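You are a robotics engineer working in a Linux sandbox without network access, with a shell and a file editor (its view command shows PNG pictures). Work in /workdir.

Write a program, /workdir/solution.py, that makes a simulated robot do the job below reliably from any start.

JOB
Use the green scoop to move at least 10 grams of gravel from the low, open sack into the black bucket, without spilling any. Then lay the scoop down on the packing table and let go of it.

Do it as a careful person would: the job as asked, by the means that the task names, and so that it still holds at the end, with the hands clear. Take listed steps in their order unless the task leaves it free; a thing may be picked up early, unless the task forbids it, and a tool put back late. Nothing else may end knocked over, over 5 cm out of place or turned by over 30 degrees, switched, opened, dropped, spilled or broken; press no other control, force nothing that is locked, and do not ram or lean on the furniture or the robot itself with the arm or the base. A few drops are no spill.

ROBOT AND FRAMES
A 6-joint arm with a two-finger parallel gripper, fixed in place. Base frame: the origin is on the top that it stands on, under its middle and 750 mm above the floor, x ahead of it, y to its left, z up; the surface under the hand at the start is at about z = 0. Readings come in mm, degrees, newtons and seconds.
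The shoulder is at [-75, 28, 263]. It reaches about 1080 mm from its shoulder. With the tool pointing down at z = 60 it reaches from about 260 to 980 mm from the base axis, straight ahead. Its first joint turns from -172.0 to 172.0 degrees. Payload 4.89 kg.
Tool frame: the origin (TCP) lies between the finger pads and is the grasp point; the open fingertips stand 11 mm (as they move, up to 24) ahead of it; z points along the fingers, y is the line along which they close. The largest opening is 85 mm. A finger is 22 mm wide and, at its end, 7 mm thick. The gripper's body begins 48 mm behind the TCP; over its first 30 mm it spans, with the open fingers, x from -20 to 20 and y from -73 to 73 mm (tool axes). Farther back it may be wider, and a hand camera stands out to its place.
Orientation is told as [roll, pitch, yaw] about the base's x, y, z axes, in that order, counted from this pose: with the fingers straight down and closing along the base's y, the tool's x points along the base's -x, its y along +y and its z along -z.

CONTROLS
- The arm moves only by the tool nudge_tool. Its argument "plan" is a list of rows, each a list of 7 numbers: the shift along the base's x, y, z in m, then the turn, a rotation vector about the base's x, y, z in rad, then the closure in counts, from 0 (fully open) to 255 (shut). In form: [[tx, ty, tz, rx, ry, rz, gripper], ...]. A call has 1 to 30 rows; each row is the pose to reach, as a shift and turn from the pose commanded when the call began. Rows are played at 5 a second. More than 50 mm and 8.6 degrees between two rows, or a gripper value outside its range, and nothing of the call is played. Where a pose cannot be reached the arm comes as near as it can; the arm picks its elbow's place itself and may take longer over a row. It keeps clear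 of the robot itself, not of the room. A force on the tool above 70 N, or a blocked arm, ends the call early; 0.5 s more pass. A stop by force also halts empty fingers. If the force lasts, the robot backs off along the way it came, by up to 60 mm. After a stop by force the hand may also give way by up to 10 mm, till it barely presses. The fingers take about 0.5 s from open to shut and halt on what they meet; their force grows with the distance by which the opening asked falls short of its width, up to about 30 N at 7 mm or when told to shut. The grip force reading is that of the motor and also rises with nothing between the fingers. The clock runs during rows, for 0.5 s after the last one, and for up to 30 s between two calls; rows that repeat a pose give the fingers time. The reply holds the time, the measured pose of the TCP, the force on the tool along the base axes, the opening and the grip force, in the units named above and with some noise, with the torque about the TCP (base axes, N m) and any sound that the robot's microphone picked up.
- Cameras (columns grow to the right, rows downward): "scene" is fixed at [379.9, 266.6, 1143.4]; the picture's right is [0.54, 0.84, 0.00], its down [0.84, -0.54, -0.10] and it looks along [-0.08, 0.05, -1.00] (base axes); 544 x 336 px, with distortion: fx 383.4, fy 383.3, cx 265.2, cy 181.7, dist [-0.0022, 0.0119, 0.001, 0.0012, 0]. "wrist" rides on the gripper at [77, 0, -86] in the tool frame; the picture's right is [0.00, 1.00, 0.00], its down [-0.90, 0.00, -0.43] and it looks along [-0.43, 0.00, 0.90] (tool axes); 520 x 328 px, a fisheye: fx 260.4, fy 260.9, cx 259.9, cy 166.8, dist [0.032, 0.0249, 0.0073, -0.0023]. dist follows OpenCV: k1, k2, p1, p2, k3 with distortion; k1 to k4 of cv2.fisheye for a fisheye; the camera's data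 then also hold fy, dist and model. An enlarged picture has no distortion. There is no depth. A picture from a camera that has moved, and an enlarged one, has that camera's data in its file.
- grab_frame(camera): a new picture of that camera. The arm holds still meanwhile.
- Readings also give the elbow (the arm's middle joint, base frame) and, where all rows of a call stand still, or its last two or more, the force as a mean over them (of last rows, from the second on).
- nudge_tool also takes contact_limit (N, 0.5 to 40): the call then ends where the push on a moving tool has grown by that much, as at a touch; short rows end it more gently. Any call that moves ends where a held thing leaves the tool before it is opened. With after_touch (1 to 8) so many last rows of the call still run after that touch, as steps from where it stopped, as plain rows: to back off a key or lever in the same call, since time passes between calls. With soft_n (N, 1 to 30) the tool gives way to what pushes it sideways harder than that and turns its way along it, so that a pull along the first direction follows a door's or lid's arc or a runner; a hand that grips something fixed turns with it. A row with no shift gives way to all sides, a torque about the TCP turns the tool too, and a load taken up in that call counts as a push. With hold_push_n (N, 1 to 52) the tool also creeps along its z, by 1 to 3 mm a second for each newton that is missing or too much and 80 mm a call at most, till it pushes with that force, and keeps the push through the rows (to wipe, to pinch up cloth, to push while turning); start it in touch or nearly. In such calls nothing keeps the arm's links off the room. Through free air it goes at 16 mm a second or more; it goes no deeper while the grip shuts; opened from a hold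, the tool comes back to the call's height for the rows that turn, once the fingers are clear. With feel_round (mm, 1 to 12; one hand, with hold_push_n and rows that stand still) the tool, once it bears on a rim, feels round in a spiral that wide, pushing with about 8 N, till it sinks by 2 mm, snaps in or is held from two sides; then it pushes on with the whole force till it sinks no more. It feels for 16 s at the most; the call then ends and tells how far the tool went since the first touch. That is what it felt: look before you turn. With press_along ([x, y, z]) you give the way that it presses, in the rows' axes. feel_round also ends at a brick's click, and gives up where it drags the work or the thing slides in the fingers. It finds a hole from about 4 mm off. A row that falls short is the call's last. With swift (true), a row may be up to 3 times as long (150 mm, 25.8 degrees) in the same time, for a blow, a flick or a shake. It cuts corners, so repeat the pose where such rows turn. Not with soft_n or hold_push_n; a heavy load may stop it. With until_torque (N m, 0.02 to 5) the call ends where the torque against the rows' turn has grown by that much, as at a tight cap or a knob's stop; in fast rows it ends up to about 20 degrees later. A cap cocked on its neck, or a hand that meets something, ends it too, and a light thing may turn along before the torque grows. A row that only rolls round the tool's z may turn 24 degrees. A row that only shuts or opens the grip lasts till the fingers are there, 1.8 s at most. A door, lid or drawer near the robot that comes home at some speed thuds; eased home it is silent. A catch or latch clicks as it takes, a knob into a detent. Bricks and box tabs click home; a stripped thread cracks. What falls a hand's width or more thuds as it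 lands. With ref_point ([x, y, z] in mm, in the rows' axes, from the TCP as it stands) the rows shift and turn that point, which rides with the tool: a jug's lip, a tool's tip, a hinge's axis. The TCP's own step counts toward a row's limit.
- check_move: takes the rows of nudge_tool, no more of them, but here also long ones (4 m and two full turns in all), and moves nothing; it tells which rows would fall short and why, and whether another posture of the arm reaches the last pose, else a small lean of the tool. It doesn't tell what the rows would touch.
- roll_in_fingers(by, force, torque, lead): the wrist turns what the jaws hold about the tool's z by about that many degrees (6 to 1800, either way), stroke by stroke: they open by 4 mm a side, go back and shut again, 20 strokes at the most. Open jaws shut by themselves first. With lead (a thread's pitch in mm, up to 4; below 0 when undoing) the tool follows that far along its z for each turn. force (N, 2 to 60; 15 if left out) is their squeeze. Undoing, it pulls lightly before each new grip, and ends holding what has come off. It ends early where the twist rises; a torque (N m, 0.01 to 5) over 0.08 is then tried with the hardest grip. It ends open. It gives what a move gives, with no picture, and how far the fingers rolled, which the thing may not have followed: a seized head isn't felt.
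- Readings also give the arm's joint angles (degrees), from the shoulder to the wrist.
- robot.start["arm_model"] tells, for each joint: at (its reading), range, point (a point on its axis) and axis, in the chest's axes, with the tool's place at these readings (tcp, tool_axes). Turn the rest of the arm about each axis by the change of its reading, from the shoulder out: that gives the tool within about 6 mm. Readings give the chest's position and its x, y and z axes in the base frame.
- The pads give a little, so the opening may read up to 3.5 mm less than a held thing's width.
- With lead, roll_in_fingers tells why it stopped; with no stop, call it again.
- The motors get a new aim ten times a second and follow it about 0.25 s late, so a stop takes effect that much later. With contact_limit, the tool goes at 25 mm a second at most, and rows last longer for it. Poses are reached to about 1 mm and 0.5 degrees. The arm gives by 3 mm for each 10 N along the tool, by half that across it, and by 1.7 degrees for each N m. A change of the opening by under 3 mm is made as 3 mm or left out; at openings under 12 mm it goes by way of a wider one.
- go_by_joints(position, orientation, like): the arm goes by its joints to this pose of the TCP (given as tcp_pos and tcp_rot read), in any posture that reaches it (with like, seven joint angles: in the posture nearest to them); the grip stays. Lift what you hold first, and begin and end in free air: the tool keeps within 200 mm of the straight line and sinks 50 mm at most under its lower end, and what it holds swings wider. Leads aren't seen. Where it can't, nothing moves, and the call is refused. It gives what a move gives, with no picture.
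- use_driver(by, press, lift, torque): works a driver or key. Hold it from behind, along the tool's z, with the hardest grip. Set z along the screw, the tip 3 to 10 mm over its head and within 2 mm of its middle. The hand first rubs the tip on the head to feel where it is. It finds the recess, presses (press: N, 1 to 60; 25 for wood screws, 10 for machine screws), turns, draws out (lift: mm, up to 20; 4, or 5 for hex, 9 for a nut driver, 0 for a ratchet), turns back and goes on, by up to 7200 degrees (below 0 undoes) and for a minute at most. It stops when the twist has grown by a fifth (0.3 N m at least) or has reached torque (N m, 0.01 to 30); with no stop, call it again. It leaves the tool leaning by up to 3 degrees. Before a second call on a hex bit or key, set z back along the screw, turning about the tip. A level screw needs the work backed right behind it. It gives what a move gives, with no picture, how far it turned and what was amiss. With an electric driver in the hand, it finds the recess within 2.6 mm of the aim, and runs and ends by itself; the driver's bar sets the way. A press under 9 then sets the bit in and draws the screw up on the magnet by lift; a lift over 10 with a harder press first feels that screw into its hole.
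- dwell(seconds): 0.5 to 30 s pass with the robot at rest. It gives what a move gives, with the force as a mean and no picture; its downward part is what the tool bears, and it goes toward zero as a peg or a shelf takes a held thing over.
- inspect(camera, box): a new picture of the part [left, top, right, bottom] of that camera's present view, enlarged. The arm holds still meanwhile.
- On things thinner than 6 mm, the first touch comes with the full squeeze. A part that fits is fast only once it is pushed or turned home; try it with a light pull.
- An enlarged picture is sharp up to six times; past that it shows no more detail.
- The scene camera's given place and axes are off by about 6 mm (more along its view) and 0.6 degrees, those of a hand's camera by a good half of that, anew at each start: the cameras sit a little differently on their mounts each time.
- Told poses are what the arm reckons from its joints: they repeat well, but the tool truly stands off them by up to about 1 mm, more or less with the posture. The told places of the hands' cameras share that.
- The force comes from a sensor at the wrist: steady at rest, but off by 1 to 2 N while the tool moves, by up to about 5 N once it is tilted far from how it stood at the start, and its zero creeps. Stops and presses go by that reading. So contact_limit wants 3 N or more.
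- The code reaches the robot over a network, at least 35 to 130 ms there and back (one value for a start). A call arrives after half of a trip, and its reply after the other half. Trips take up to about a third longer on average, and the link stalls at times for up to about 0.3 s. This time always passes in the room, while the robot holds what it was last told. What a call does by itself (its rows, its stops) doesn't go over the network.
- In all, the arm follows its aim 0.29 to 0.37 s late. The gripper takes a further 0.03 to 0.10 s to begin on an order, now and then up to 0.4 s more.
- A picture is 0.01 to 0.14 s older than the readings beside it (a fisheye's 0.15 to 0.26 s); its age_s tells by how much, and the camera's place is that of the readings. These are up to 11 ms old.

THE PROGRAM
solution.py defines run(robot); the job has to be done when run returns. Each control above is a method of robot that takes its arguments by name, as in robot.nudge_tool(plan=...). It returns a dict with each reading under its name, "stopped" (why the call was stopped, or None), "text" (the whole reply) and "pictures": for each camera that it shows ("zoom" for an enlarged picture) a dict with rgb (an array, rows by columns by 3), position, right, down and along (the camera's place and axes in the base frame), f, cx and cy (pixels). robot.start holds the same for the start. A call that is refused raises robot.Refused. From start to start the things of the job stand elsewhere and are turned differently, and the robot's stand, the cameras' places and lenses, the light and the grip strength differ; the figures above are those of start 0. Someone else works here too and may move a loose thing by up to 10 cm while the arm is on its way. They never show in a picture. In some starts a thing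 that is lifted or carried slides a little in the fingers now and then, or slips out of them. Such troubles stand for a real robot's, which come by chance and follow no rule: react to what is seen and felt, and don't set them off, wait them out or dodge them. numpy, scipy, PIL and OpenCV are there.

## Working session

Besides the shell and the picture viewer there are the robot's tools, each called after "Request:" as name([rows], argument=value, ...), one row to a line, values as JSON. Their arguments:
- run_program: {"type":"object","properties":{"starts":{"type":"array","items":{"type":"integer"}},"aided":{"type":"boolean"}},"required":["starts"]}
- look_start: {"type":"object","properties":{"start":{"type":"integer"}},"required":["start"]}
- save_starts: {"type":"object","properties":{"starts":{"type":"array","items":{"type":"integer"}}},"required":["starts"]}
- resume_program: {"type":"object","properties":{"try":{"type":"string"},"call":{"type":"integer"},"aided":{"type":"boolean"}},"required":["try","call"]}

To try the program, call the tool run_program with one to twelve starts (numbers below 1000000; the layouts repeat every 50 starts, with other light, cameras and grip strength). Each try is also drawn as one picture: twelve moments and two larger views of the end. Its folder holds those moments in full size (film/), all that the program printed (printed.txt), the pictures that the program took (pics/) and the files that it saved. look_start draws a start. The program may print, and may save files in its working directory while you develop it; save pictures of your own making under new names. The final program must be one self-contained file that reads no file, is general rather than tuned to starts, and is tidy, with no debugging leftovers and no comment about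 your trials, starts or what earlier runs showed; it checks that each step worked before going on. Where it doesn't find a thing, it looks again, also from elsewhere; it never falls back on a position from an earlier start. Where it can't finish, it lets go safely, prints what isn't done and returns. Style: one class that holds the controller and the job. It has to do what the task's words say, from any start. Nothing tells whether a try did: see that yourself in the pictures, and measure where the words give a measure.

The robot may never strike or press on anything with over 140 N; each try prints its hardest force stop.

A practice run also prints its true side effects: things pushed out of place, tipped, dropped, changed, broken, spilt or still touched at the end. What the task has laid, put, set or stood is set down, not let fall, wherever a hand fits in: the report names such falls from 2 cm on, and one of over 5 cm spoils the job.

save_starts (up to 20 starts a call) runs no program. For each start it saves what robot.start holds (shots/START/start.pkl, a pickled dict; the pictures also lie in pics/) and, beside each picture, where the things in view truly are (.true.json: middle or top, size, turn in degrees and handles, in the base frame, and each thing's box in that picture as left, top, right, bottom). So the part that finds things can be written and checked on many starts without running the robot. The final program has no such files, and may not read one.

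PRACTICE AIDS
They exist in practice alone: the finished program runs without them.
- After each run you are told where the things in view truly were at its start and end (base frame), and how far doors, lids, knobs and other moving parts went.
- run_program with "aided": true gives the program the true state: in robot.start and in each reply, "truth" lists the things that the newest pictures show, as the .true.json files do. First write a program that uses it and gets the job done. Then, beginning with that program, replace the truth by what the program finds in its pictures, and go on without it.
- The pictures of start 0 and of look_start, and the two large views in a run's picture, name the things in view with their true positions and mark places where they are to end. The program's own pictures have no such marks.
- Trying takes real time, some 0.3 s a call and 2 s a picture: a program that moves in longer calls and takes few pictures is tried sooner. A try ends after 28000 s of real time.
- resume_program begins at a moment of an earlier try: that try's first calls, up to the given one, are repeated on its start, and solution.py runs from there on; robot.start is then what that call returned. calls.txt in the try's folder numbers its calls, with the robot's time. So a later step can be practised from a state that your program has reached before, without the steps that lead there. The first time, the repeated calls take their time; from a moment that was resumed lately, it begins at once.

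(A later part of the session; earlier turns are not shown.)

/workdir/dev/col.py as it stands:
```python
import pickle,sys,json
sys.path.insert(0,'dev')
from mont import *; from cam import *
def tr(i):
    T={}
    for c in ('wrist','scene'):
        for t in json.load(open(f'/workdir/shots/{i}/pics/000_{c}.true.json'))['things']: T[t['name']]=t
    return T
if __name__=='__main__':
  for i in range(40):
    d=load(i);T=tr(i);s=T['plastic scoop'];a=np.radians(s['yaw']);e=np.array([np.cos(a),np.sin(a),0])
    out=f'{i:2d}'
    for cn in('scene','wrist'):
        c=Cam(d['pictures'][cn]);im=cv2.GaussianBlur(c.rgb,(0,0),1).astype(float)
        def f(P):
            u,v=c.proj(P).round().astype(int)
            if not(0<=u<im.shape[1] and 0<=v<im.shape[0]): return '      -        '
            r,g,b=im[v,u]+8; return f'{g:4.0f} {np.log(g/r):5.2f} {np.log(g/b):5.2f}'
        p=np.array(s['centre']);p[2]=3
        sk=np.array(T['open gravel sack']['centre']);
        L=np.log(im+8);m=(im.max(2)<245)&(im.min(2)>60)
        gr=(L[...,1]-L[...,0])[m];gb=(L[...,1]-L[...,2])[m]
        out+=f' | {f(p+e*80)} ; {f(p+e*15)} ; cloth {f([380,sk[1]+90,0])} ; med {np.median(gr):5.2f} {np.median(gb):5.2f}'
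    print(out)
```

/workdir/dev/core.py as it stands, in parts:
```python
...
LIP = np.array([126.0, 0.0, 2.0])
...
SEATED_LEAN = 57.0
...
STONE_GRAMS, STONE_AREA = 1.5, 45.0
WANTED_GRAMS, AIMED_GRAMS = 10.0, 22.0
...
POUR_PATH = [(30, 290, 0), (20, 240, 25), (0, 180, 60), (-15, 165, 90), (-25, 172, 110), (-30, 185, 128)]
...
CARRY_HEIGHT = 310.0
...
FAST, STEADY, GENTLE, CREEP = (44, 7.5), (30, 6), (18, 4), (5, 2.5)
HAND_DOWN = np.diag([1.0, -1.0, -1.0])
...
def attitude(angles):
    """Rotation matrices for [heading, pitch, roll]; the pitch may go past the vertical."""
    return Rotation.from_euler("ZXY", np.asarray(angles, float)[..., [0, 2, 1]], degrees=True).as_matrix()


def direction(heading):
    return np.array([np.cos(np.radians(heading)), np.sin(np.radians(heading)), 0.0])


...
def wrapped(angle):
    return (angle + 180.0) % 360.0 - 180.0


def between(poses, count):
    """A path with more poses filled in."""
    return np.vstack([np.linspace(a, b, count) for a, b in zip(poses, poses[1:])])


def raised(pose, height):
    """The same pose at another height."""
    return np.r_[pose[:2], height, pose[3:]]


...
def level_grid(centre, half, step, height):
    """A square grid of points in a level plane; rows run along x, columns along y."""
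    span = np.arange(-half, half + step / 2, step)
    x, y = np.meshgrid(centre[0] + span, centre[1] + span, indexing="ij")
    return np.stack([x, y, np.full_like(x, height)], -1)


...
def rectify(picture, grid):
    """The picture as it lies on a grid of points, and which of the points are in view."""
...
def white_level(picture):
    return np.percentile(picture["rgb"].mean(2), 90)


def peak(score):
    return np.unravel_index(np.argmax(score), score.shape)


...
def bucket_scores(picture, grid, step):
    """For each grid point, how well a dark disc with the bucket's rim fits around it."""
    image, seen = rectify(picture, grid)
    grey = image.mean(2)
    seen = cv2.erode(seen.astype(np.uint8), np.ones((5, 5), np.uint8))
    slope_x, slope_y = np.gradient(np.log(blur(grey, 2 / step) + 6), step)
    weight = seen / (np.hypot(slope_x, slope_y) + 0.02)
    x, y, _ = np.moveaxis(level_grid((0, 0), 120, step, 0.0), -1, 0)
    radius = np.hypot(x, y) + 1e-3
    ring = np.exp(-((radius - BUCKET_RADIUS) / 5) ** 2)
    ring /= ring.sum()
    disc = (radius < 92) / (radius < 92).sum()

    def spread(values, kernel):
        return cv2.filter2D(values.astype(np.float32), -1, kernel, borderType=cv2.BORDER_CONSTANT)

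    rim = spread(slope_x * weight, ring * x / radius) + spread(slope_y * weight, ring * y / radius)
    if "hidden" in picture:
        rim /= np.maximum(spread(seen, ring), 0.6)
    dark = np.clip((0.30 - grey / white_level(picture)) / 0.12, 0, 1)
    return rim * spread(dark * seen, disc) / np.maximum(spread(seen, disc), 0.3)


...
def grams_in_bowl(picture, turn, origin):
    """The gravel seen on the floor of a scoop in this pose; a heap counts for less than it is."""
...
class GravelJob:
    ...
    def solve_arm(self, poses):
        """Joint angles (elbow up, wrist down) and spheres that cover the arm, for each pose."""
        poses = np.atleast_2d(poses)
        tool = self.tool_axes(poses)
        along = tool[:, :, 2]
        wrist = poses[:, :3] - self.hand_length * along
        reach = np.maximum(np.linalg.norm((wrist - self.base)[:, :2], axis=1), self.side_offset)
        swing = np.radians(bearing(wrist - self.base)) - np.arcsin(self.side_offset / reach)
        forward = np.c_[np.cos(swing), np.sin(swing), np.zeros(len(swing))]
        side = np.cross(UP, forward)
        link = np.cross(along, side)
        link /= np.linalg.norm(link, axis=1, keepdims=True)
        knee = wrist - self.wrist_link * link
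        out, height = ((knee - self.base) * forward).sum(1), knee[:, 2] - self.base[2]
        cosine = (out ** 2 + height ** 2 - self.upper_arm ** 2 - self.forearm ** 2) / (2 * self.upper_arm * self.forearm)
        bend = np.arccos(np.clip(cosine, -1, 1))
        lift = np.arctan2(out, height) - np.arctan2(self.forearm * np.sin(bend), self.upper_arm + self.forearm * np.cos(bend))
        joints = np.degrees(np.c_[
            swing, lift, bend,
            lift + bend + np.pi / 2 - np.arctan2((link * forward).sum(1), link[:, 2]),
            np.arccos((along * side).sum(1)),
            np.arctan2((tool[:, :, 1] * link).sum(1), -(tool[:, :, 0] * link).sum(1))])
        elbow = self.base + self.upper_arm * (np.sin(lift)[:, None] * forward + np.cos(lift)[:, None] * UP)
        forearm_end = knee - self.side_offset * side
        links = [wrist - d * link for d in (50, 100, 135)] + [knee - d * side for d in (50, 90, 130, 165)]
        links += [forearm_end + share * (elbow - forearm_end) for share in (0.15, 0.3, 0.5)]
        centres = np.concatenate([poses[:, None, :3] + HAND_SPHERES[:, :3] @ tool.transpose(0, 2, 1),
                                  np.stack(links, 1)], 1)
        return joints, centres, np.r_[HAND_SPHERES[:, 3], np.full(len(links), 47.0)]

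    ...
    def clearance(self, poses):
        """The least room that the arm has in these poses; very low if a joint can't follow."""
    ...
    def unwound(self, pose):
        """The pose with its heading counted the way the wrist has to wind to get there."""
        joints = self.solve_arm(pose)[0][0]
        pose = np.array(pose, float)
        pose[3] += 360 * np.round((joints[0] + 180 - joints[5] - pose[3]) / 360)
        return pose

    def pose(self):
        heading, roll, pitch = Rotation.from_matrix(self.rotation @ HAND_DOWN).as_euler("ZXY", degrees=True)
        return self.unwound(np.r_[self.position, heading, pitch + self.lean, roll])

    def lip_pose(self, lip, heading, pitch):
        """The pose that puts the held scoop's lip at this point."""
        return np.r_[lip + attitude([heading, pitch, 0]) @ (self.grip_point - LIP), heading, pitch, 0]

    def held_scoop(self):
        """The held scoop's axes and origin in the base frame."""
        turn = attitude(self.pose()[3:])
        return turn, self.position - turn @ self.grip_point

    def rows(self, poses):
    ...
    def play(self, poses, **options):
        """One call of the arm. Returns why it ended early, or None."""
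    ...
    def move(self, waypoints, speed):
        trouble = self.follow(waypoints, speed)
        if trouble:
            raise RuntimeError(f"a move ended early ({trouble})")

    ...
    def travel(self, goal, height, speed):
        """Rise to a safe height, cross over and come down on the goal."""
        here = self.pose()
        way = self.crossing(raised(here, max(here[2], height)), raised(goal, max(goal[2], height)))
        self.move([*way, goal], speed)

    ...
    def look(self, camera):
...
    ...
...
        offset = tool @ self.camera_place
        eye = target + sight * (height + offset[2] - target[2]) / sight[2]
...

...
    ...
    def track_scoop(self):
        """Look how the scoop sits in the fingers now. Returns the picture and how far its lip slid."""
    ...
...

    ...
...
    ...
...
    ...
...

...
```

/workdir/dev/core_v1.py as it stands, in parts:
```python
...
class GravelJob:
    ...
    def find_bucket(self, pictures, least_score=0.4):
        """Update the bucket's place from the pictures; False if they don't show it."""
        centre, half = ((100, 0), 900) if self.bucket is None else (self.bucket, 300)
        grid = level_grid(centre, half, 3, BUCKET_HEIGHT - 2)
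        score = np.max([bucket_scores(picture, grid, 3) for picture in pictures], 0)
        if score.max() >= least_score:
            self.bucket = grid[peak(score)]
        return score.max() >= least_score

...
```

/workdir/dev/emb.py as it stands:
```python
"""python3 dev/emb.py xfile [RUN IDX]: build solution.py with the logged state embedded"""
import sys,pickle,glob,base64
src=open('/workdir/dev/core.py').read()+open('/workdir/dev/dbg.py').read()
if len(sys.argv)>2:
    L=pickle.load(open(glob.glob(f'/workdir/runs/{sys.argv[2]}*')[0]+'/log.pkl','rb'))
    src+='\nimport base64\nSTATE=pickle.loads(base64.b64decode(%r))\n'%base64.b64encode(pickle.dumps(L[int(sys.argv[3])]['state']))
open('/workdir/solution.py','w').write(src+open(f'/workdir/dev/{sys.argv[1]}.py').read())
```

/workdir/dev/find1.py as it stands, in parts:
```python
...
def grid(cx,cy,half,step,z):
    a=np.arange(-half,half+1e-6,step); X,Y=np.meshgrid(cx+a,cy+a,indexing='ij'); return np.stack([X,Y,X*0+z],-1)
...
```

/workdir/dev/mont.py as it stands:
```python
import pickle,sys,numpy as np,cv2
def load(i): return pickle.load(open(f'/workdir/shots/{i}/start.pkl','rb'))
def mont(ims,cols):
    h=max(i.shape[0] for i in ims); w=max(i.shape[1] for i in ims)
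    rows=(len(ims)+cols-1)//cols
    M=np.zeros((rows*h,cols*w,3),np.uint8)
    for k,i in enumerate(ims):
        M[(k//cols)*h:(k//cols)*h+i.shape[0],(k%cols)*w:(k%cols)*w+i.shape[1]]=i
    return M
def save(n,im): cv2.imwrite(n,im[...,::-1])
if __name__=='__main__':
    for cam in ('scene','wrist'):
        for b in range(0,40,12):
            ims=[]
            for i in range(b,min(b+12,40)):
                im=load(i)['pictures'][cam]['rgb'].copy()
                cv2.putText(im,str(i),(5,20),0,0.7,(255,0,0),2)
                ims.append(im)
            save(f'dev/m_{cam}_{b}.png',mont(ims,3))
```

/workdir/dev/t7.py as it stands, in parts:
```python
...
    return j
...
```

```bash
                            raised(pose, pose[2] + 60) + 0.6 * berth * away, raised(pose, pose[2] + 25), pose])
            room = min(self.clearance(between(way, 5)), self.scoop_clearance(between(way[:3], 8)))
            if best is None or min(room, 25) > min(best[0], 25) + 2:
                best = (room, way)
        return best

    def rise(self):
        """Lift the hand, and what it holds, above everything on the table."""
        here = self.pose()
        if here[2] < 150:
            self.move(self.way_down(here)[1][-2::-1], STEADY)
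        here = self.pose()
        hanging = 0.0 if self.grip_point is None else -(attitude(here[3:]) @ (LIP - self.grip_point))[2]
        if here[2] - hanging < CARRY_HEIGHT - 45:
            self.move([raised(here, CARRY_HEIGHT - 40 + hanging)], GENTLE)

    def reachable(self, poses):
        """Whether the robot, which also keeps clear of itself, can follow these poses."""
        return "short" not in self.robot.check_move(plan=self.rows(np.array(poses)))["text"]

    def set_fingers(self, closure):
        self.closure = closure
        self.play(np.tile(self.pose(), (4, 1)))

    def holding(self):
        return HANDLE_OPENINGS[0] < self.reading["opening"] < HANDLE_OPENINGS[1]

    # ------------------------------------------------------------------ looking

    def look(self, camera):
        """A new picture; with the scoop in hand, what it and the fingers hide is marked."""
        picture = dict(self.robot.grab_frame(camera=camera)["pictures"][camera])
        if camera == "wrist" and self.grip_point is not None:
            hidden = cv2.dilate(scoop_silhouette(picture, *self.held_scoop()), np.ones((15, 15), np.uint8))
            fingertips = project(picture, self.position + self.rotation @ [11, 0, 24])
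            hidden[int(fingertips[1]):] = 1
            picture["hidden"] = hidden
        return picture

    def view_pose(self, target, height, angles, pixel_angles=(0, -8)):
        """The pose at this height and attitude that shows the target so far right and down."""
        tool = self.tool_axes(np.r_[0, 0, 0, angles])
        sight = tool @ self.camera_turn.T @ np.r_[np.tan(np.radians(pixel_angles)), 1]
        offset = tool @ self.camera_place
        eye = target + sight * (height + offset[2] - target[2]) / sight[2]
        return np.r_[eye - offset, angles]

    def find_bucket(self, picture):
        """Update the bucket's place from the picture; False if it doesn't show it."""
        centre, half = ((100, 0), 900) if self.bucket is None else (self.bucket, 300)
        grid = level_grid(centre, half, 3, BUCKET_HEIGHT - 2)
        score = bucket_scores(picture, grid, 3)
        self.last_score = score.max()
        if score.max() >= 0.4:
            self.bucket = grid[peak(score)]
        return score.max() >= 0.4

    def find_scoop(self, picture, least_overlap):
        """Update the lying scoop's place from the picture; False if it doesn't show it."""
        place, overlap = find_lying_scoop(picture)
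        if overlap >= least_overlap:
            self.scoop = place
        return overlap >= least_overlap

    def inspect_sack(self, guess):
        """Measure the sack's mouth from two places in front of it."""
        heading = bearing(self.base - guess)
        pose = self.view_pose(guess, LOOK_HEIGHT - 20, [heading, 10, 0])
        pictures = []
        for shift in (-40, 40):
            self.travel(pose + np.r_[shift * direction(heading + 90), 0, 0, 0], LOOK_HEIGHT - 20, FAST)
            pictures.append(self.look("wrist"))
            self.find_bucket(pictures[-1])
        return measure_mouth(pictures, guess, self.base)

    def lookouts(self):
        """Where to look from: here first, then from places on an arc round the base."""
        yield
        first = bearing(self.position - self.base)
        for swing in (45, -45, 90, -90, 0):
            azimuth = np.clip(first + swing, -60, 130)
            place = self.base + 400 * direction(azimuth)
            self.travel(np.r_[place[:2], 450, azimuth + 180, 0, 0], 450, FAST)
            yield

    def survey(self):
        """Find the sack and the bucket."""
        tried = []
        for _ in self.lookouts():
            pictures = [self.look("scene"), self.look("wrist")]
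            self.find_bucket(pictures[0]) or self.find_bucket(pictures[1])
            found = [candidate for picture in pictures for candidate in gravel_candidates(picture)]
            for _, guess in sorted(found, key=lambda candidate: -candidate[0]):
                near_bucket = self.bucket is not None and np.linalg.norm(guess - self.bucket) < 650
                if self.sack is None and near_bucket and all(np.linalg.norm(guess - t) > 40 for t in tried):
                    tried.append(guess)
                    self.sack = self.inspect_sack(guess)
            if self.sack is not None:
                return
        raise RuntimeError("the sack or the bucket was not found")

    def search_scoop(self):
        """Find the scoop and stop where the wrist camera shows it well."""
        for _ in self.lookouts():
            for camera in ("scene", "wrist"):
                if self.find_scoop(self.look(camera), 0.55):
                    middle = np.r_[self.scoop[:2], 20]
                    self.travel(self.view_pose(middle, LOOK_HEIGHT - 50, [bearing(self.base - middle), -20, 0]),
                                LOOK_HEIGHT - 50, FAST)
                    picture = self.look("wrist")
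                    if self.find_scoop(picture, 0.7):
                        self.find_bucket(picture) or self.find_bucket(self.look("scene"))
                        return
        raise RuntimeError("the scoop was not found lying on the table")

    # ------------------------------------------------------------------ taking the scoop

    def plan_grip(self):
        """The way down to the handle, with the hand leaning back so that it sees the bowl."""
        heading = self.scoop[2]
        place = np.r_[self.scoop[:2], 0] + attitude([heading, 0, 0]) @ GRIP_POINT
        plans = []
        for lean in GRIP_LEANS:
            for skew in (0, -4, 4, -8, 8):
                room, way = self.way_down(np.r_[place, heading + skew, -lean, 0])
                plans.append((min(room, 20) + 0.3 * lean - abs(skew), room, way))
        for _, room, way in sorted(plans, key=lambda plan: -plan[0]):
            if room > -5 and self.reachable([*self.crossing(self.pose(), way[0]), *way]):
                return way
        raise RuntimeError("the scoop's handle is out of reach")

    def approach_handle(self):
        """Come down to the handle, looking again on the way; False if the scoop is not there."""
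        way = self.plan_grip()
        self.closure = HALF_OPEN
        self.travel(way[1], CARRY_HEIGHT, FAST)
        for stage in (2, 3, 4):
            before = self.scoop
            if not self.find_scoop(self.look("wrist"), 0.7):
                return False
            shift, turn = self.scoop[:2] - before[:2], wrapped(self.scoop[2] - before[2])
            if np.linalg.norm(shift) > 12 or abs(turn) > 5:
                return False
            way[:, :2] += shift + GRIP_POINT[0] * (direction(self.scoop[2]) - direction(before[2]))[:2]
            if self.follow([way[stage]], GENTLE, **({"contact_limit": 12} if stage > 2 else {})):
                return False
        return True

    def fit_held_scoop(self, picture, guess):
        """How the scoop sits in the hand, as [grip point, yaw, lean, roll], and how well that fits."""
        blobs = green_blobs(picture, least_width=9)
        if not blobs:
            return guess, 0.0
        lines = edge_lines(picture, blobs[0])

        def gaps(fit):
            turn = self.camera_turn @ HAND_DOWN @ attitude(fit[3:])
            return picture["f"] * outline_gaps(lines, turn, -self.camera_turn @ self.camera_place - turn @ fit[:3])

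        likely = np.r_[GRIP_POINT, 0, guess[4], 0]
        fit = fit_outline(lambda fit: np.r_[gaps(fit), (fit - likely) / [20, 3, 10, 2, 20, 2]], guess)
        return fit, np.mean(np.abs(gaps(fit)) < 2)

    def close_on_handle(self):
        """Grip, and note the view of the scoop while it still lies flat; False if it sits badly."""
        self.set_fingers(SHUT)
        planned = np.r_[GRIP_POINT, 0, -self.pose()[4], 0]
        self.held_fit, quality = self.fit_held_scoop(self.look("wrist"), planned)
        self.fit_bias = self.held_fit - planned
        if not self.holding() or quality < 0.4 or (np.abs(self.fit_bias) > [14, 8, 12, 6, 6, 8]).any():
            return False
        self.grip_point, self.lean, self.laid_down = GRIP_POINT, planned[4], False
        return True

    def let_go(self):
        """Open the fingers and lift the hand clear."""
        self.grip_point, self.lean = None, 0.0
        self.set_fingers(HALF_OPEN)
        self.rise()

    def track_scoop(self):
        """Look how the scoop sits in the fingers now. Returns the picture and how far its lip slid."""
        picture = self.look("wrist")
        fit, quality = self.fit_held_scoop(picture, self.held_fit)
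        x, _, z, _, lean, _ = fit - self.fit_bias
        grip_point = np.array([x, 0.0, z])
        slid = np.linalg.norm(attitude([0, lean, 0]) @ (LIP - grip_point)
                              - attitude([0, self.lean, 0]) @ (LIP - self.grip_point))
        self.quality = quality
        if quality < 0.35 or slid < 5:
            return picture, 0.0
        self.held_fit, self.grip_point, self.lean = fit, grip_point, lean
        return picture, slid

    def take_scoop(self):
        for _ in range(5):
            self.search_scoop()
            if self.approach_handle() and self.close_on_handle():
                way = self.way_down(self.pose())[1]
                self.move(way[-2:-4:-1], GENTLE)
                self.move(way[1::-1], STEADY)
                self.track_scoop()
                return
            self.let_go()
        raise RuntimeError("the scoop could not be gripped")

    # ------------------------------------------------------------------ digging

    def over_gravel(self, heading, ahead, height, pitch):
        """The pose with the lip so far past the middle of the gravel and so high above it."""
        return self.lip_pose(self.sack["centre"] + ahead * direction(heading) + height * UP, heading, pitch)

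    def dig_stroke(self, heading, depth):
        """Poses above the gravel, plunged in along the bowl's floor, and with the handle seated."""
        pitch = np.clip(self.lean + 15, 25, 42)
        run_in = 1 / np.tan(np.radians(pitch))
        above = self.over_gravel(heading, 20 - (depth + 12) * run_in, 12, pitch)
        plunged = self.over_gravel(heading, 20, -depth, pitch)
        seated = plunged + np.r_[18 * direction(heading) + 5 * UP, 0, min(self.lean - SEATED_LEAN, 0), 0]
        return np.array([raised(above, above[2] + 50), above, plunged, seated])

    def dig_heading(self):
        """Dig along the mouth, away from the base, turned so that the hand keeps off the wall."""
        back = self.sack["back"]
        side = np.sign((self.sack["centre"] - self.base) @ direction(back + 90))

        def merit(turn):
            heading = back + side * turn
            poses = [*self.dig_stroke(heading, 45), self.over_gravel(heading, 40, 150, self.lean - SEATED_LEAN - 12)]
            return min(self.clearance(between(poses, 4)), 15) - 0.3 * abs(turn - 65)

        return back + side * max(range(50, 90, 5), key=merit)

    def gravel_below(self, picture):
        """Whether the picture shows gravel where the sack's mouth is taken to be."""
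        grid = level_grid(self.sack["centre"], 170, 2.0, self.sack["centre"][2])
        inside = np.linalg.norm(self.in_sack_frame(grid)[..., :2] / self.sack["half"], axis=2) < 0.8
        seen = cv2.erode(rectify(picture, grid)[1].astype(np.uint8), np.ones((7, 7), np.uint8)) > 0
        grain = graininess(picture, grid, 2.0)[inside & seen]
        self.last_gravel = (grain.size, np.mean(grain > 0.045), np.median(grain))
        return grain.size > 300 and np.mean(grain > 0.045) > 0.7

    def dig(self, heading, depth):
        """One stroke: plunge in, turn the hand until the handle is seated, and lift the load out."""
        self.move(self.dig_stroke(heading, depth)[:1], GENTLE)
        self.track_scoop()
        _, above, plunged, seated = self.dig_stroke(heading, depth)
        self.move([above], GENTLE)
        if self.follow([plunged], CREEP, contact_limit=25):
            seated[:3] += self.position - plunged[:3]
        self.follow([seated], CREEP, contact_limit=20)
        for height, pitch in ((5, 32), (55, 20)):
            self.track_scoop()
            self.follow([self.over_gravel(heading, 40, height, pitch)], CREEP, contact_limit=20)
        self.track_scoop()

    def fill_scoop(self):
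        """Dig until the scoop holds enough; False if the sack is no longer where it was."""
        heading = self.dig_heading()
        self.travel(self.over_gravel(heading, 20, 165, 0), CARRY_HEIGHT, STEADY)
        if not self.gravel_below(self.track_scoop()[0]):
            return False
        for depth in (42, 48, 54, 58, 58):
            self.dig(heading, depth)
            # Nose up above the sack, so that whatever lies loose on the edges falls here.
            self.move([self.over_gravel(heading, 35, 150, -12), self.over_gravel(heading, 20, 165, 0)], GENTLE)
            self.load = grams_in_bowl(self.track_scoop()[0], *self.held_scoop())
            if self.load >= AIMED_GRAMS:
                return True
        if self.load < 2 * STONE_GRAMS:
            raise RuntimeError("no gravel could be dug up")
        return True

    # ------------------------------------------------------------------ pouring

    def pour_poses(self, heading):
        return np.array([self.lip_pose(np.r_[self.bucket[:2], height] + ahead * direction(heading), heading, pitch)
                         for ahead, height, pitch in POUR_PATH])

    def pour_heading(self):
        """The heading at which the arm can tip the scoop farthest, with the least turn from here."""
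        start = self.pose()

        def merit(heading):
            poses = self.pour_poses(heading)
            stages = sum(self.clearance(between(poses[:count], 4)) > 15 for count in range(2, len(poses) + 1))
            wrist_room = min(self.clearance(between(self.pour_poses(heading + swing), 4)) for swing in (-4, 4))
            return 1000 * stages + 100 * (wrist_room > 15) - abs(self.unwound(poses[0])[3] - start[3])

        return max(start[3] + np.arange(-180, 180, 5), key=merit)

    def hover_over_bucket(self):
        """Bring the load over the bucket as it stands now; returns the heading to pour at."""
        for _ in range(5):
            heading = self.pour_heading()
            poses = self.pour_poses(heading)
            self.travel(poses[0], CARRY_HEIGHT, GENTLE)
            self.track_scoop()
            self.move([self.lip_pose(np.r_[self.bucket[:2], 290] + 20 * direction(heading), heading, 18)], GENTLE)
            expected = self.bucket
            picture = self.track_scoop()[0]
            if self.find_bucket(picture) and np.linalg.norm(self.bucket - expected) < 30:
                return heading
            self.move([self.pour_poses(heading)[0] + np.r_[expected - self.bucket, 0, 0, 0]], GENTLE)
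            if self.bucket is expected:
                self.travel(self.over_gravel(self.dig_heading(), 20, 165, 0), CARRY_HEIGHT, GENTLE)
                self.find_bucket(self.look("scene")) or self.find_bucket(self.look("wrist"))
        raise RuntimeError("the bucket was not found below the scoop")

    def pour(self):
        """Tip the scoop with its lip inside the bucket, until it is seen to be empty."""
        heading = self.hover_over_bucket()
        for _ in range(3):
            self.move(self.pour_poses(heading)[1:3], GENTLE)
            self.track_scoop()
            poses = self.pour_poses(heading)
            self.move(poses[3:], GENTLE)
            self.play(np.array([poses[-1] + np.r_[lift * UP, 0, 0, 0] for lift in (0, 0, 14, 14, 0, 0, 14, 14, 0, 0, 0)]))
            self.move([*poses[-2:0:-1], poses[0]], STEADY)
            self.load = grams_in_bowl(self.track_scoop()[0], *self.held_scoop())
            if self.load < 0.5 * STONE_GRAMS:
                return heading
        raise RuntimeError("the scoop could not be emptied")

    def check_bucket(self, heading):
        """Look into the bucket past the side of the scoop, and count what lies in it."""
        bottom = np.r_[self.bucket[:2], 8.0]
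        views = [self.view_pose(bottom, LOOK_HEIGHT, [heading, self.lean - 25, roll], (np.sign(roll) * 35, -5))
                 for roll in (35, -35)]
        self.travel(max(views, key=lambda view: self.clearance(between([self.pose(), view], 6))), CARRY_HEIGHT, STEADY)
        picture = self.look("wrist")
        corners = project(picture, level_grid(bottom, 100, 100, 8.0)).reshape(-1, 2)
        size = np.array(picture["rgb"].shape[1::-1])
        box = np.r_[np.maximum(corners.min(0), 0), np.minimum(corners.max(0), size)].astype(int).tolist()
        self.delivered = grams_in_bucket(self.zoom("wrist", box), self.bucket)

    def zoom(self, camera, box):
        return self.robot.inspect(camera=camera, box=box)["pictures"]["zoom"]

    # ------------------------------------------------------------------ laying the scoop down

    def lowering_arc(self, place, hand_pitch, pitches):
        """Poses that keep the lip on the table and draw it back while the scoop turns flat in the fingers."""
        heading = place[2]
        lip = np.r_[place[:2], 0] + attitude([heading, 0, 0]) @ LIP
        arc = np.array([self.lip_pose(lip + 0.008 * pitch ** 2 * direction(heading), heading, pitch) for pitch in pitches])
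        arc[:, 4] = hand_pitch + self.lean
        return arc

    def resting_places(self):
        """Where the scoop lay, then places between there and the sack, in case the bucket has come near."""
        yield self.scoop
        inward = bearing(self.sack["centre"][:2] - self.scoop[:2])
        for distance in (30, 60, 100, 150):
            for swing in (0, 30, -30, 75, -75):
                for turn in (0, 25, -25):
                    yield self.scoop + np.r_[distance * direction(inward + swing)[:2], turn]

    def plan_rest(self):
        """A place for the scoop, the hand's pitch there, and the way down to where the lip touches."""
        plans = []
        for rank, place in enumerate(self.resting_places()):
            for lean in GRIP_LEANS:
                pitch = self.lean - lean
                if pitch < -1 and lean > 0:
                    continue
                pitch = max(pitch, 4)
                arc = self.lowering_arc(place, pitch - self.lean, np.linspace(pitch, 0, 5))
                room, way = self.way_down(raised(arc[0], arc[0, 2] + 5))
                flat = np.r_[arc[-1, :4], 0, 0]
                room = min(room, self.clearance(arc), self.scoop_clearance([arc[0], flat]) + 5)
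                plans.append((min(room, 15) + 0.3 * lean - 0.2 * rank, room, place, way))
            if max(plan[1] for plan in plans) >= 15:
                break
        for _, room, place, way in sorted(plans, key=lambda plan: -plan[0]):
            if room > -5 and self.reachable([*self.crossing(self.pose(), way[0]), *way]):
                return place, way
        raise RuntimeError("there is no free place for the scoop")

    def lay_down(self):
        """Set the lip on the table, let the scoop turn flat, let go, and see that it lies there."""
        self.track_scoop()
        place, way = self.plan_rest()
        self.travel(way[1], way[0, 2], STEADY)
        self.move(way[2:3], GENTLE)
        hand_pitch = way[0, 4] - self.lean
        self.track_scoop()
        for least in (12, 0, 0):
            pitch = self.pose()[4]
            if least == 0 and abs(pitch) < 4 and abs(self.held_scoop()[1][2]) < 5:
                break
            arc = self.lowering_arc(place, hand_pitch, np.linspace(max(pitch, 0), np.clip(pitch, 0, least), 5))
            self.follow(arc, CREEP, contact_limit=12)
            self.track_scoop()
        if self.held_scoop()[1][2] > 18:
            raise RuntimeError("the scoop did not come to rest on the table")
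        self.scoop = place
        self.let_go()
        if not self.find_scoop(self.look("wrist"), 0.7):
            self.search_scoop()
        self.laid_down = True

    # ------------------------------------------------------------------ the whole job

    def work(self):
        """Do whatever is still to be done."""
        for _ in range(4):
            if self.delivered >= WANTED_GRAMS + 2 * STONE_GRAMS:
                break
            if self.sack is None:
                self.survey()
            if self.grip_point is None:
                self.take_scoop()
            if self.load > 0.5 * STONE_GRAMS or self.fill_scoop():
                self.check_bucket(self.pour())
            else:
                self.lay_down()
                self.sack = None
        if not self.laid_down:
            if self.grip_point is None:
                self.take_scoop()
            self.lay_down()

    def run(self):
        for _ in range(4):
            try:
                self.rise()
                self.work()
                break
            except (RuntimeError, self.robot.Refused) as trouble:
                print(f"Trouble: {trouble}.")
        if self.delivered < WANTED_GRAMS:
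            print("Not done: less than 10 g of gravel was seen in the bucket.")
        if not self.laid_down:
            print("Not done: the scoop was not seen lying on the table.")


def run(robot):
    GravelJob(robot).run()
'''
open('dev/core.py','w').write(head+job)
E
cat > dev/dbg.py <<'E'

import pickle,time,glob,traceback
np.set_printoptions(precision=1,suppress=True,linewidth=200)
def truth(r,n='plastic scoop'):
    for t in r.get('truth',[]) or []:
        if t['name']==n: return t['centre'],t['yaw'],t['tilt']
def brief(r): return ' '.join(str(r[k]) for k in ('t','tcp_pos','tcp_rot','wrist_force','wrist_torque','opening','grasp_force'))
class Spy:
    def __init__(s,robot): s.r=robot; s.last={}
    def __getattr__(s,n):
        f=getattr(s.r,n)
        if n in('grab_frame','inspect'):
            def g(**k): s.last=f(**k); return s.last
            return g
        return f
class Dbg(GravelJob):
    log=[]; tag=''; lines=[]
    def __init__(s,robot): super().__init__(Spy(robot))
    def say(s,*a): s.lines.append(' '.join(str(x) for x in a))
    def note(s,pic):
        s.log.append(dict(pic=pic,truth=s.robot.last.get('truth'),reading={k:v for k,v in s.reading.items() if k not in('pictures','truth')},state={k:v for k,v in s.__dict__.items() if k not in('robot','reading')},tag=s.tag))
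        return pic
    def look(s,camera): return s.note(super().look(camera))
    def zoom(s,camera,box): return s.note(super().zoom(camera,box))
    def play(s,poses,**o):
        try: t=super().play(poses,**o)
        except RuntimeError: print('LOST',s.tag,s.reading['stopped'],brief(s.reading)); raise
        finally:
            if 'heard' in s.reading['text']: print('HEARD',s.tag,s.reading['t'],[l for l in s.reading['text'].split('\n') if 'heard' in l])
        if t: print('STOP',s.tag,t,brief(s.reading))
        else:
            j=s.solve_arm(poses[-1])[0][0]; e=np.abs(j-np.delete(s.reading['joint angles'],2)).max()
            if e>3: print('JOINTS',s.tag,j,s.reading['joint angles'])
        s.say('  play',s.tag,brief(s.reading),'clr',round(s.clearance(poses[-1])) if s.sack is not None else '')
        return t
    def track_scoop(s):
        r=super().track_scoop(); turn,o=s.held_scoop()
        s.say('track',len(s.log)-1,s.tag,s.grip_point,round(s.lean,1),'q',round(s.quality,2),'slid',round(r[1],1),'lip',o+turn@LIP,'pitch',round(s.pose()[4],1),'c',o+turn@[0,0,21.5],truth(s.robot.last)); return r
    def find_bucket(s,p):
        r=super().find_bucket(p); s.say('bucket',len(s.log)-1,r,round(float(s.last_score),2),s.bucket); return r
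    def gravel_below(s,p):
        r=super().gravel_below(p); s.say('gravel',len(s.log)-1,r,np.round(s.last_gravel,3).tolist()); return r
    def dump(s):
        pickle.dump(s.log,open('log.pkl','wb')); open('trace.txt','w').write('\n'.join(s.lines)+'\n')
    @classmethod
    def restore(c,robot,state):
        s=c.__new__(c); s.__dict__.update(state); s.robot=Spy(robot)
        s.reading=robot.dwell(seconds=0.5); s.position,s.rotation=tool_pose(s.reading)
        return s
def _wrap(n):
    f=getattr(GravelJob,n)
    def g(s,*a,**k):
        old=s.tag; s.tag=n
        try: r=f(s,*a,**k)
        except Exception: s.say(traceback.format_exc()); raise
        finally: s.tag=old
        s.say('DONE',n,s.reading['t'],a,r,'load',round(s.load,1),'delivered',s.delivered,'lean',round(s.lean,1),'scoop',s.scoop,s.sack if n=='survey' else ''); return r
    setattr(Dbg,n,g)
for n in ('survey','take_scoop','dig','fill_scoop','hover_over_bucket','pour','check_bucket','lay_down'): _wrap(n)
E
cat > dev/full.py <<'E'
def run(robot):
    j=Dbg(robot)
    try: j.run()
    finally:
        j.dump(); print(' | '.join(l[5:110] for l in j.lines if l.startswith('DONE') and l.split()[1] in('fill_scoop','check_bucket')))
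E
python3 dev/emb.py full && python3 -c "
import ast;ast.parse(open('/workdir/solution.py').read())" && cat > dev/t7.py <<'E'
import sys,pickle; sys.path.insert(0,'dev')
from mont import *
exec(open('dev/core.py').read())
np.set_printoptions(precision=1,suppress=True,linewidth=200)
class R: pass
def mk(l,st=3):
    r=R(); r.start=load(st); j=GravelJob(r); S=l['state']
    j.position,j.rotation=S['position'],S['rotation']; j.bucket=S['bucket']; j.sack=S['sack']; j.scoop=S['scoop']
    j.lean=np.degrees(np.arctan2(S['mount'][0,2],-S['mount'][2,2])); j.grip_point=S['grip_point']
    j.fit_bias=S['first_slip']; j.held_fit=np.r_[j.grip_point,0,j.lean,0]+j.fit_bias
    r.grab_frame=lambda camera:{'pictures':{camera:l['pic']}}
    return j
for run,idx in (('010_start3',(0,3,10,13,23,26)),('011_start3',(0,1,2,3,6,11))):
  L=pickle.load(open(f'runs/{run}/log.pkl','rb'))
  for i in idx:
    j=mk(L[i]); p,sl=j.track_scoop(); g=grams_in_bowl(p,*j.held_scoop()); gb=j.gravel_below(p); j.find_bucket(p)
    print(run,i,L[i]['tag'],round(j.lean),'stones',round(g/1.5,1),gb,np.round(j.last_gravel,3).tolist(),'bucket',round(float(j.last_score),2),j.bucket)
print(grams_in_bucket(L[13]['pic'],np.array([298,333,208.]))/1.5)
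import time
for i in (0,):
    j=mk(pickle.load(open('runs/010_start3/log.pkl','rb'))[23]); t=time.time(); print(j.dig_heading(),time.time()-t,j.pour_heading(),time.time()-t)
    for lean in (25,35,45,57):
        j.lean=lean; h=j.pour_heading(); print(lean,h,j.clearance(between(j.pour_poses(h),4)),j.solve_arm(j.pour_poses(h))[0][-1])
E
python3 dev/t7.py
```

```text
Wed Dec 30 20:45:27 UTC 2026
010_start3 0 w0 25 stones 0.0 False [111.0, 1.0, 0.099] bucket 0.02 [300. 310. 208.]
010_start3 3 A0 25 stones 0.0 False [0.0, nan, nan] bucket 0.16 [300. 310. 208.]
010_start3 10 Afull 49 stones 15.7 False [83.0, 1.0, 0.094] bucket 0.02 [300. 310. 208.]
010_start3 13 Aempty 49 stones 14.7 False [77.0, 1.0, 0.096] bucket 0.02 [300. 310. 208.]
010_start3 23 Bfull 53 stones 44.7 False [35.0, 1.0, 0.095] bucket 0.01 [300. 310. 208.]
010_start3 26 Bempty 53 stones 49.0 False [146.0, 1.0, 0.097] bucket 0.02 [300. 310. 208.]
011_start3 0 p0 52 stones 45.8 True [3012.0, 1.0, 0.093] bucket 0.04 [300. 310. 208.]
011_start3 1 p30 53 stones 38.4 True [6343.0, 1.0, 0.089] bucket 0.15 [300. 310. 208.]
011_start3 2 p50 52 stones 38.9 True [7302.0, 0.997, 0.089] bucket 0.17 [300. 310. 208.]
011_start3 3 p65 51 stones 26.5 True [7118.0, 0.994, 0.087] bucket 0.16 [300. 310. 208.]
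011_start3 6 p100 54 stones 0.0 True [6143.0, 0.96, 0.077] bucket 0.25 [300. 310. 208.]
011_start3 11 back 53 stones 0.0 True [2633.0, 0.992, 0.092] bucket 0.05 [300. 310. 208.]
46.0
66.04835695179426 0.00489354133605957 76.04835695179426 0.227128267288208
25 126.04835695179426 -1000.0 [  72.2   42.2   84.4  375.2  141.9 -162.9]
35 81.04835695179426 -1000.0 [  54.6   51.3   59.   377.   116.4 -178.5]
45 121.04835695179426 47.83145620771833 [ 70.7  31.9  87.2  40.  139.8 171.6]
57 76.04835695179426 67.9188365986916 [ 52.   40.5  65.5  36.7 112.7 171.7]
numpy/_core/fromnumeric.py:3860: RuntimeWarning: Mean of empty slice.
  return _methods._mean(a, axis=axis, dtype=dtype,
numpy/_core/_methods.py:144: RuntimeWarning: invalid value encountered in scalar divide
  ret = ret.dtype.type(ret / rcount)
numpy/_core/_methods.py:144: RuntimeWarning: invalid value encountered in divide
  ret = ret.dtype.type(ret / rcount)
```

```bash
cd /workdir && cat > dev/t8.py <<'E'
exec(open('dev/t7.py').read().split('for run,idx')[0])
L=pickle.load(open(f'runs/011_start3/log.pkl','rb')); ims=[]
for i in (0,1,2):
    j=mk(L[i]); p,sl=j.track_scoop(); g=level_grid(j.bucket,200,1,208); im,seen=rectify(p,g)
    im[~seen]=im[~seen]*[1,.3,.3]+[60,0,0]; im=im.clip(0,255).astype(np.uint8); cv2.circle(im,(200,200),107,(0,255,255),1); ims.append(im)
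    g=level_grid(j.bucket,300,3,208); sc=bucket_scores(p,g,3); print(sc.max(),g[peak(sc)],white_level(p))
save('dev/a.png',mont(ims,3))
E
python3 dev/t8.py
```

```text
0.04420096 [231. 238. 208.] 167.0
0.15489091 [306. 307. 208.] 186.0
0.17416288 [306. 304. 208.] 169.0
```

View /workdir/dev/a.png

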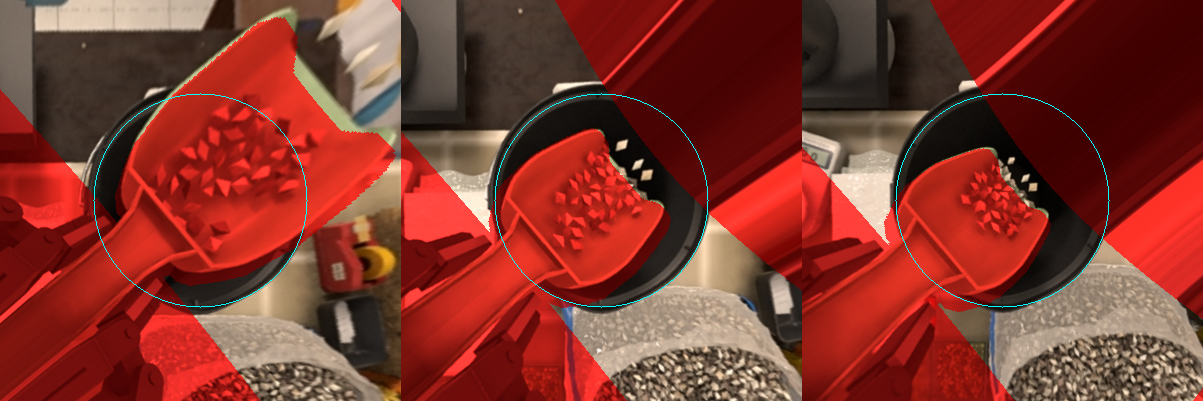

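```bash
cd /workdir && python3 - <<'E'
s=open('dev/core.py').read()
s=s.replace('''    rim = spread(slope_x * weight, ring * x / radius) + spread(slope_y * weight, ring * y / radius)
    if "hidden" in picture:
        rim /= np.maximum(spread(seen, ring), 0.6)
    dark = np.clip((0.30 - grey / white_level(picture)) / 0.12, 0, 1)
    return rim * spread(dark * seen, disc) / np.maximum(spread(seen, disc), 0.3)
''','''    least_rim, least_disc = (0.4, 0.08) if "hidden" in picture else (1.0, 0.3)
    rim = spread(slope_x * weight, ring * x / radius) + spread(slope_y * weight, ring * y / radius)
    dark = spread(np.clip((0.30 - grey / white_level(picture)) / 0.12, 0, 1) * seen, disc)
    return rim / np.maximum(spread(seen, ring), least_rim) * dark / np.maximum(spread(seen, disc), least_disc)
''')
s=s.replace('''    def held_scoop(self):
        """The held scoop's axes and origin in the base frame."""
        turn = attitude(self.pose()[3:])
        return turn, self.position - turn @ self.grip_point
''','''    def scoop_height(self):
        """How far the underside of the held scoop's middle is above the table."""
        return (self.position - attitude(self.pose()[3:]) @ self.grip_point)[2]

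    def scoop_in_view(self):
        """The held scoop's axes and origin in the base frame, as the wrist camera has them."""
        turn = self.rotation @ HAND_DOWN @ attitude(self.held_fit[3:])
        return turn, self.position - turn @ self.held_fit[:3]
''')
s=s.replace('self.held_scoop()[1][2]','self.scoop_height()').replace('*self.held_scoop()','*self.scoop_in_view()')
s=s.replace('''        self.quality = quality
        if quality < 0.35 or slid < 5:
            return picture, 0.0
        self.held_fit, self.grip_point, self.lean = fit, grip_point, lean
        return picture, slid
''','''        self.quality = quality
        if quality > 0.35:
            self.held_fit = fit
            if slid > 5:
                self.grip_point, self.lean = grip_point, lean
        return picture, slid
''')
s=s.replace('''        self.travel(self.over_gravel(heading, 20, 165, 0), CARRY_HEIGHT, STEADY)
        if not self.gravel_below(self.track_scoop()[0]):
            return False
''','''        side = np.sign(wrapped(heading - self.sack["back"]))
        self.travel(self.view_pose(self.sack["centre"], CARRY_HEIGHT + 20, [heading, 0, 0], (side * 30, -3)),
                    CARRY_HEIGHT, STEADY)
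        picture = self.track_scoop()[0]
        if not self.gravel_in_place(picture):
            return False
        self.find_bucket(picture)
        heading = self.dig_heading()
        self.travel(self.over_gravel(heading, 20, 165, 0), CARRY_HEIGHT, STEADY)
''').replace('def gravel_below','def gravel_in_place')
open('dev/core.py','w').write(s)
s=open('dev/dbg.py').read()
s=s.replace('turn,o=s.held_scoop()','turn=attitude(s.pose()[3:]); o=s.position-turn@s.grip_point').replace('gravel_below','gravel_in_place')
open('dev/dbg.py','w').write(s)
E
sed -i 's/held_scoop()/scoop_in_view()/; s/gravel_below/gravel_in_place/' dev/t7.py
cat > dev/t8.py <<'E'
exec(open('dev/t7.py').read().split('for run,idx')[0])
from col import tr
L=pickle.load(open(f'runs/011_start3/log.pkl','rb')); L10=pickle.load(open(f'runs/010_start3/log.pkl','rb'))
for BUCKET_RADIUS in (105,107,109,111,113):
    out=[]
    for l in (L[1],L[2],L[3],L10[3],L10[16]):
        j=mk(l); j.track_scoop(); p,sl=j.track_scoop()
        g=level_grid(j.bucket,300,3,208); sc=bucket_scores(p,g,3); k=peak(sc); far=np.linalg.norm(g-j.bucket,axis=2)>40
        out.append(f'{sc.max():.2f} {g[k][:2]} far {sc[far].max():.2f}')
    S=[];F=[]
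    for i in range(0,40):
        p=load(i)['pictures']['scene']; b=np.array(tr(i)['bucket']['centre']); g=level_grid(b,300,3,208); sc=bucket_scores(p,g,3); far=np.linalg.norm((g-b)[...,:2],axis=2)>45
        S.append(sc[~far].max()); F.append(sc[far].max())
    print(BUCKET_RADIUS,' | '.join(out),'scene',np.percentile(S,[10,25,50]).round(2)*100,round(max(F),2))
E
python3 dev/t8.py
```

```text
105 0.48 [306. 310.] far 0.18 | 0.48 [306. 307.] far 0.21 | 0.39 [303. 313.] far 0.24 | 0.30 [294. 304.] far 0.24 | 0.30 [339. 277.] far 0.30 scene [45. 62. 65.] 0.41
107 0.42 [306. 310.] far 0.17 | 0.44 [306. 304.] far 0.21 | 0.40 [303. 304.] far 0.24 | 0.30 [291. 304.] far 0.24 | 0.29 [294. 316.] far 0.29 scene [44. 60. 65.] 0.42
109 0.34 [294. 310.] far 0.16 | 0.46 [300. 304.] far 0.20 | 0.48 [300. 304.] far 0.23 | 0.29 [291. 301.] far 0.24 | 0.28 [324. 286.] far 0.27 scene [43. 57. 63.] 0.42
111 0.40 [297. 310.] far 0.15 | 0.51 [300. 304.] far 0.18 | 0.51 [297. 307.] far 0.22 | 0.29 [288. 301.] far 0.24 | 0.27 [318. 289.] far 0.25 scene [40. 53. 57.] 0.43
113 0.39 [297. 310.] far 0.15 | 0.48 [297. 310.] far 0.17 | 0.45 [297. 310.] far 0.21 | 0.28 [285. 301.] far 0.24 | 0.26 [318. 289.] far 0.24 scene [35. 46. 50.] 0.43
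```

```bash
cd /workdir && python3 - <<'E'
s=open('dev/core.py').read()
s=s.replace('''            lift + bend + np.pi / 2 - np.arctan2((link * forward).sum(1), link[:, 2]),
''','''            (lift + bend + np.pi - np.arctan2((link * forward).sum(1), link[:, 2])) % (2 * np.pi) - np.pi / 2,
''')
s=s.replace('''    def lip_pose(self, lip, heading, pitch):
        """The pose that puts the held scoop's lip at this point."""
        return np.r_[lip + attitude([heading, pitch, 0]) @ (self.grip_point - LIP), heading, pitch, 0]
''','''    def lip_pose(self, lip, heading, pitch, roll=0.0):
        """The pose that puts the held scoop's lip at this point."""
        return np.r_[lip + attitude([heading, pitch, roll]) @ (self.grip_point - LIP), heading, pitch, roll]
''')
s=s.replace('''    def find_bucket(self, picture):''','''    def find_bucket(self, picture, least_score=0.4):''').replace('''        if score.max() >= 0.4:
            self.bucket = grid[peak(score)]
        return score.max() >= 0.4''','''        if score.max() >= least_score:
            self.bucket = grid[peak(score)]
        return score.max() >= least_score''')
s=s.replace('''            if self.load >= AIMED_GRAMS:
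''','''            if self.load >= AIMED_GRAMS and self.lean > SEATED_LEAN - 17:
''')
a=s.index('    def pour_poses'); b=s.index('    def check_bucket')
s=s[:a]+'''    def pour_poses(self, heading, roll):
        """The pouring path; the roll, which sets in as the scoop tips, spares the wrist's last joint."""
        return np.array([self.lip_pose(np.r_[self.bucket[:2], height] + ahead * direction(heading),
                                       heading, pitch, roll * np.clip(pitch / 60 - 1, 0, 1))
                         for ahead, height, pitch in POUR_PATH])

    def plan_pour(self):
        """The heading and roll at which the arm can tip the scoop out, with the least turn from here."""
        start = self.pose()[3]
        plans = [(heading, roll) for heading in start + np.arange(-180, 180, 6) for roll in (0, 12, -12, 22, -22)]
        plans.sort(key=lambda plan: abs(self.unwound(self.pour_poses(*plan)[0])[3] - start) + 2 * abs(plan[1]))
        for heading, roll in plans:
            if all(self.clearance(between(self.pour_poses(heading + swing, roll), 4) + [0, 0, 0, 0, more, 0]) > 15
                   for swing, more in ((0, 0), (-6, 4), (6, 4))):
                return heading, roll
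        raise RuntimeError("the arm cannot tip the scoop over the bucket")

    def hover_over_bucket(self):
        """Bring the load over the bucket as it stands now; returns the heading and roll to pour at."""
        for _ in range(5):
            heading, roll = self.plan_pour()
            level = self.pour_poses(heading, roll)[0]
            self.travel(level, CARRY_HEIGHT, GENTLE)
            self.track_scoop()
            self.move([self.lip_pose(np.r_[self.bucket[:2], 250] + 20 * direction(heading), heading, 28)], GENTLE)
            expected = self.bucket
            found = self.find_bucket(self.track_scoop()[0], 0.3)
            if found and np.linalg.norm(self.bucket - expected) < 30:
                return heading, roll
            self.move([level], GENTLE)
            if not found:
                self.travel(self.over_gravel(self.dig_heading(), 20, 165, 0), CARRY_HEIGHT, GENTLE)
                self.find_bucket(self.look("scene")) or self.find_bucket(self.look("wrist"), 0.25)
        raise RuntimeError("the bucket was not found below the scoop")

    def pour(self):
        """Tip the scoop with its lip inside the bucket, until it is seen to be empty."""
        heading, roll = self.hover_over_bucket()
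        for _ in range(3):
            self.move(self.pour_poses(heading, roll)[1:3], GENTLE)
            self.track_scoop()
            poses = self.pour_poses(heading, roll)
            self.move(poses[3:], GENTLE)
            self.play(np.array([raised(poses[-1], poses[-1, 2] + lift) for lift in [0, 0, 14, 14] * 2 + [0] * 3]))
            self.move(poses[-2::-1], STEADY)
            self.load = grams_in_bowl(self.track_scoop()[0], *self.scoop_in_view())
            if self.load < 0.5 * STONE_GRAMS:
                return heading
        raise RuntimeError("the scoop could not be emptied")

'''+s[b:]
open('dev/core.py','w').write(s)
s=open('dev/dbg.py').read()
s=s.replace('''    def find_bucket(s,p):
        r=super().find_bucket(p);''','''    def find_bucket(s,p,*a):
        r=super().find_bucket(p,*a);''')
open('dev/dbg.py','w').write(s)
E
cat > dev/t8.py <<'E'
exec(open('dev/t7.py').read().split('for run,idx')[0])
import time
j=mk(pickle.load(open('runs/010_start3/log.pkl','rb'))[23])
for b in ((300,310),(206,353),(380,280),(250,420),(330,220)):
  j.bucket=np.r_[b,208.]
  for lean in (25,35,42,50,57):
    j.lean=lean; t=time.time()
    try: h=j.plan_pour(); print(b,lean,np.round(h),round(j.clearance(between(j.pour_poses(*h),4))),j.solve_arm(j.pour_poses(*h))[0][-1],round(time.time()-t,2))
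    except RuntimeError as e: print(b,lean,e)
E
python3 dev/t8.py; python3 dev/emb.py full
```

```text
(300, 310) 25 the arm cannot tip the scoop over the bucket
(300, 310) 35 [78. 12.] 31 [ 51.6  53.   56.1  15.9 117.  169.5] 0.13
(300, 310) 42 [78. 12.] 43 [ 51.2  49.7  57.9  22.  116.  166.1] 0.14
(300, 310) 50 [78. 12.] 56 [ 50.5  45.7  60.6  29.3 114.5 162.3] 0.14
(300, 310) 57 [90.  0.] 68 [ 57.9  37.   71.7  40.8 120.2 168.4] 0.13
(206, 353) 25 the arm cannot tip the scoop over the bucket
(206, 353) 35 [66. 12.] 31 [ 54.3  53.3  55.5  15.9 102.4 168.6] 0.12
(206, 353) 42 [66. 12.] 43 [ 53.8  50.   57.4  21.4 101.4 167.2] 0.12
(206, 353) 50 [72. 12.] 56 [ 56.   46.   60.   28.1 103.2 164.9] 0.12
(206, 353) 57 [78. 12.] 68 [ 58.1  42.1  63.3  34.7 105.  162.2] 0.13
(380, 280) 25 the arm cannot tip the scoop over the bucket
(380, 280) 35 [96. 22.] 31 [ 51.3  50.9  61.   18.  135.8 160.8] 0.15
(380, 280) 42 [90. 12.] 43 [ 49.6  48.1  61.   24.1 129.5 164.7] 0.13
(380, 280) 50 [102.   0.] 56 [ 55.7  36.2  77.   40.4 135.1 167.7] 0.14
(380, 280) 57 [84.  0.] 68 [ 48.5  39.7  67.1  39.8 123.3 166.9] 0.13
(250, 420) 25 the arm cannot tip the scoop over the bucket
(250, 420) 35 [72. 12.] 31 [ 57.1  70.6  21.4  -1.  105.6 168.8] 0.14
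(250, 420) 42 [66. 12.] 43 [ 54.1  66.1  26.3   6.4 101.1 167.2] 0.14
(250, 420) 50 [72. 12.] 56 [ 56.1  60.9  32.   15.  103.2 165. ] 0.14
(250, 420) 57 [78. 12.] 68 [ 58.   55.8  38.2  23.3 105.1 162.1] 0.14
(330, 220) 25 the arm cannot tip the scoop over the bucket
(330, 220) 35 [84. 22.] 31 [ 46.1  44.2  73.7  24.3 129.1 160.2] 0.17
(330, 220) 42 [78. 12.] 43 [ 44.1  41.   73.9  29.6 123.  165.4] 0.14
(330, 220) 50 [78. 12.] 56 [ 43.4  37.1  75.9  36.8 121.4 160.5] 0.14
(330, 220) 57 [72.  0.] 68 [ 43.   32.7  78.8  43.  117.3 169.8] 0.13
```

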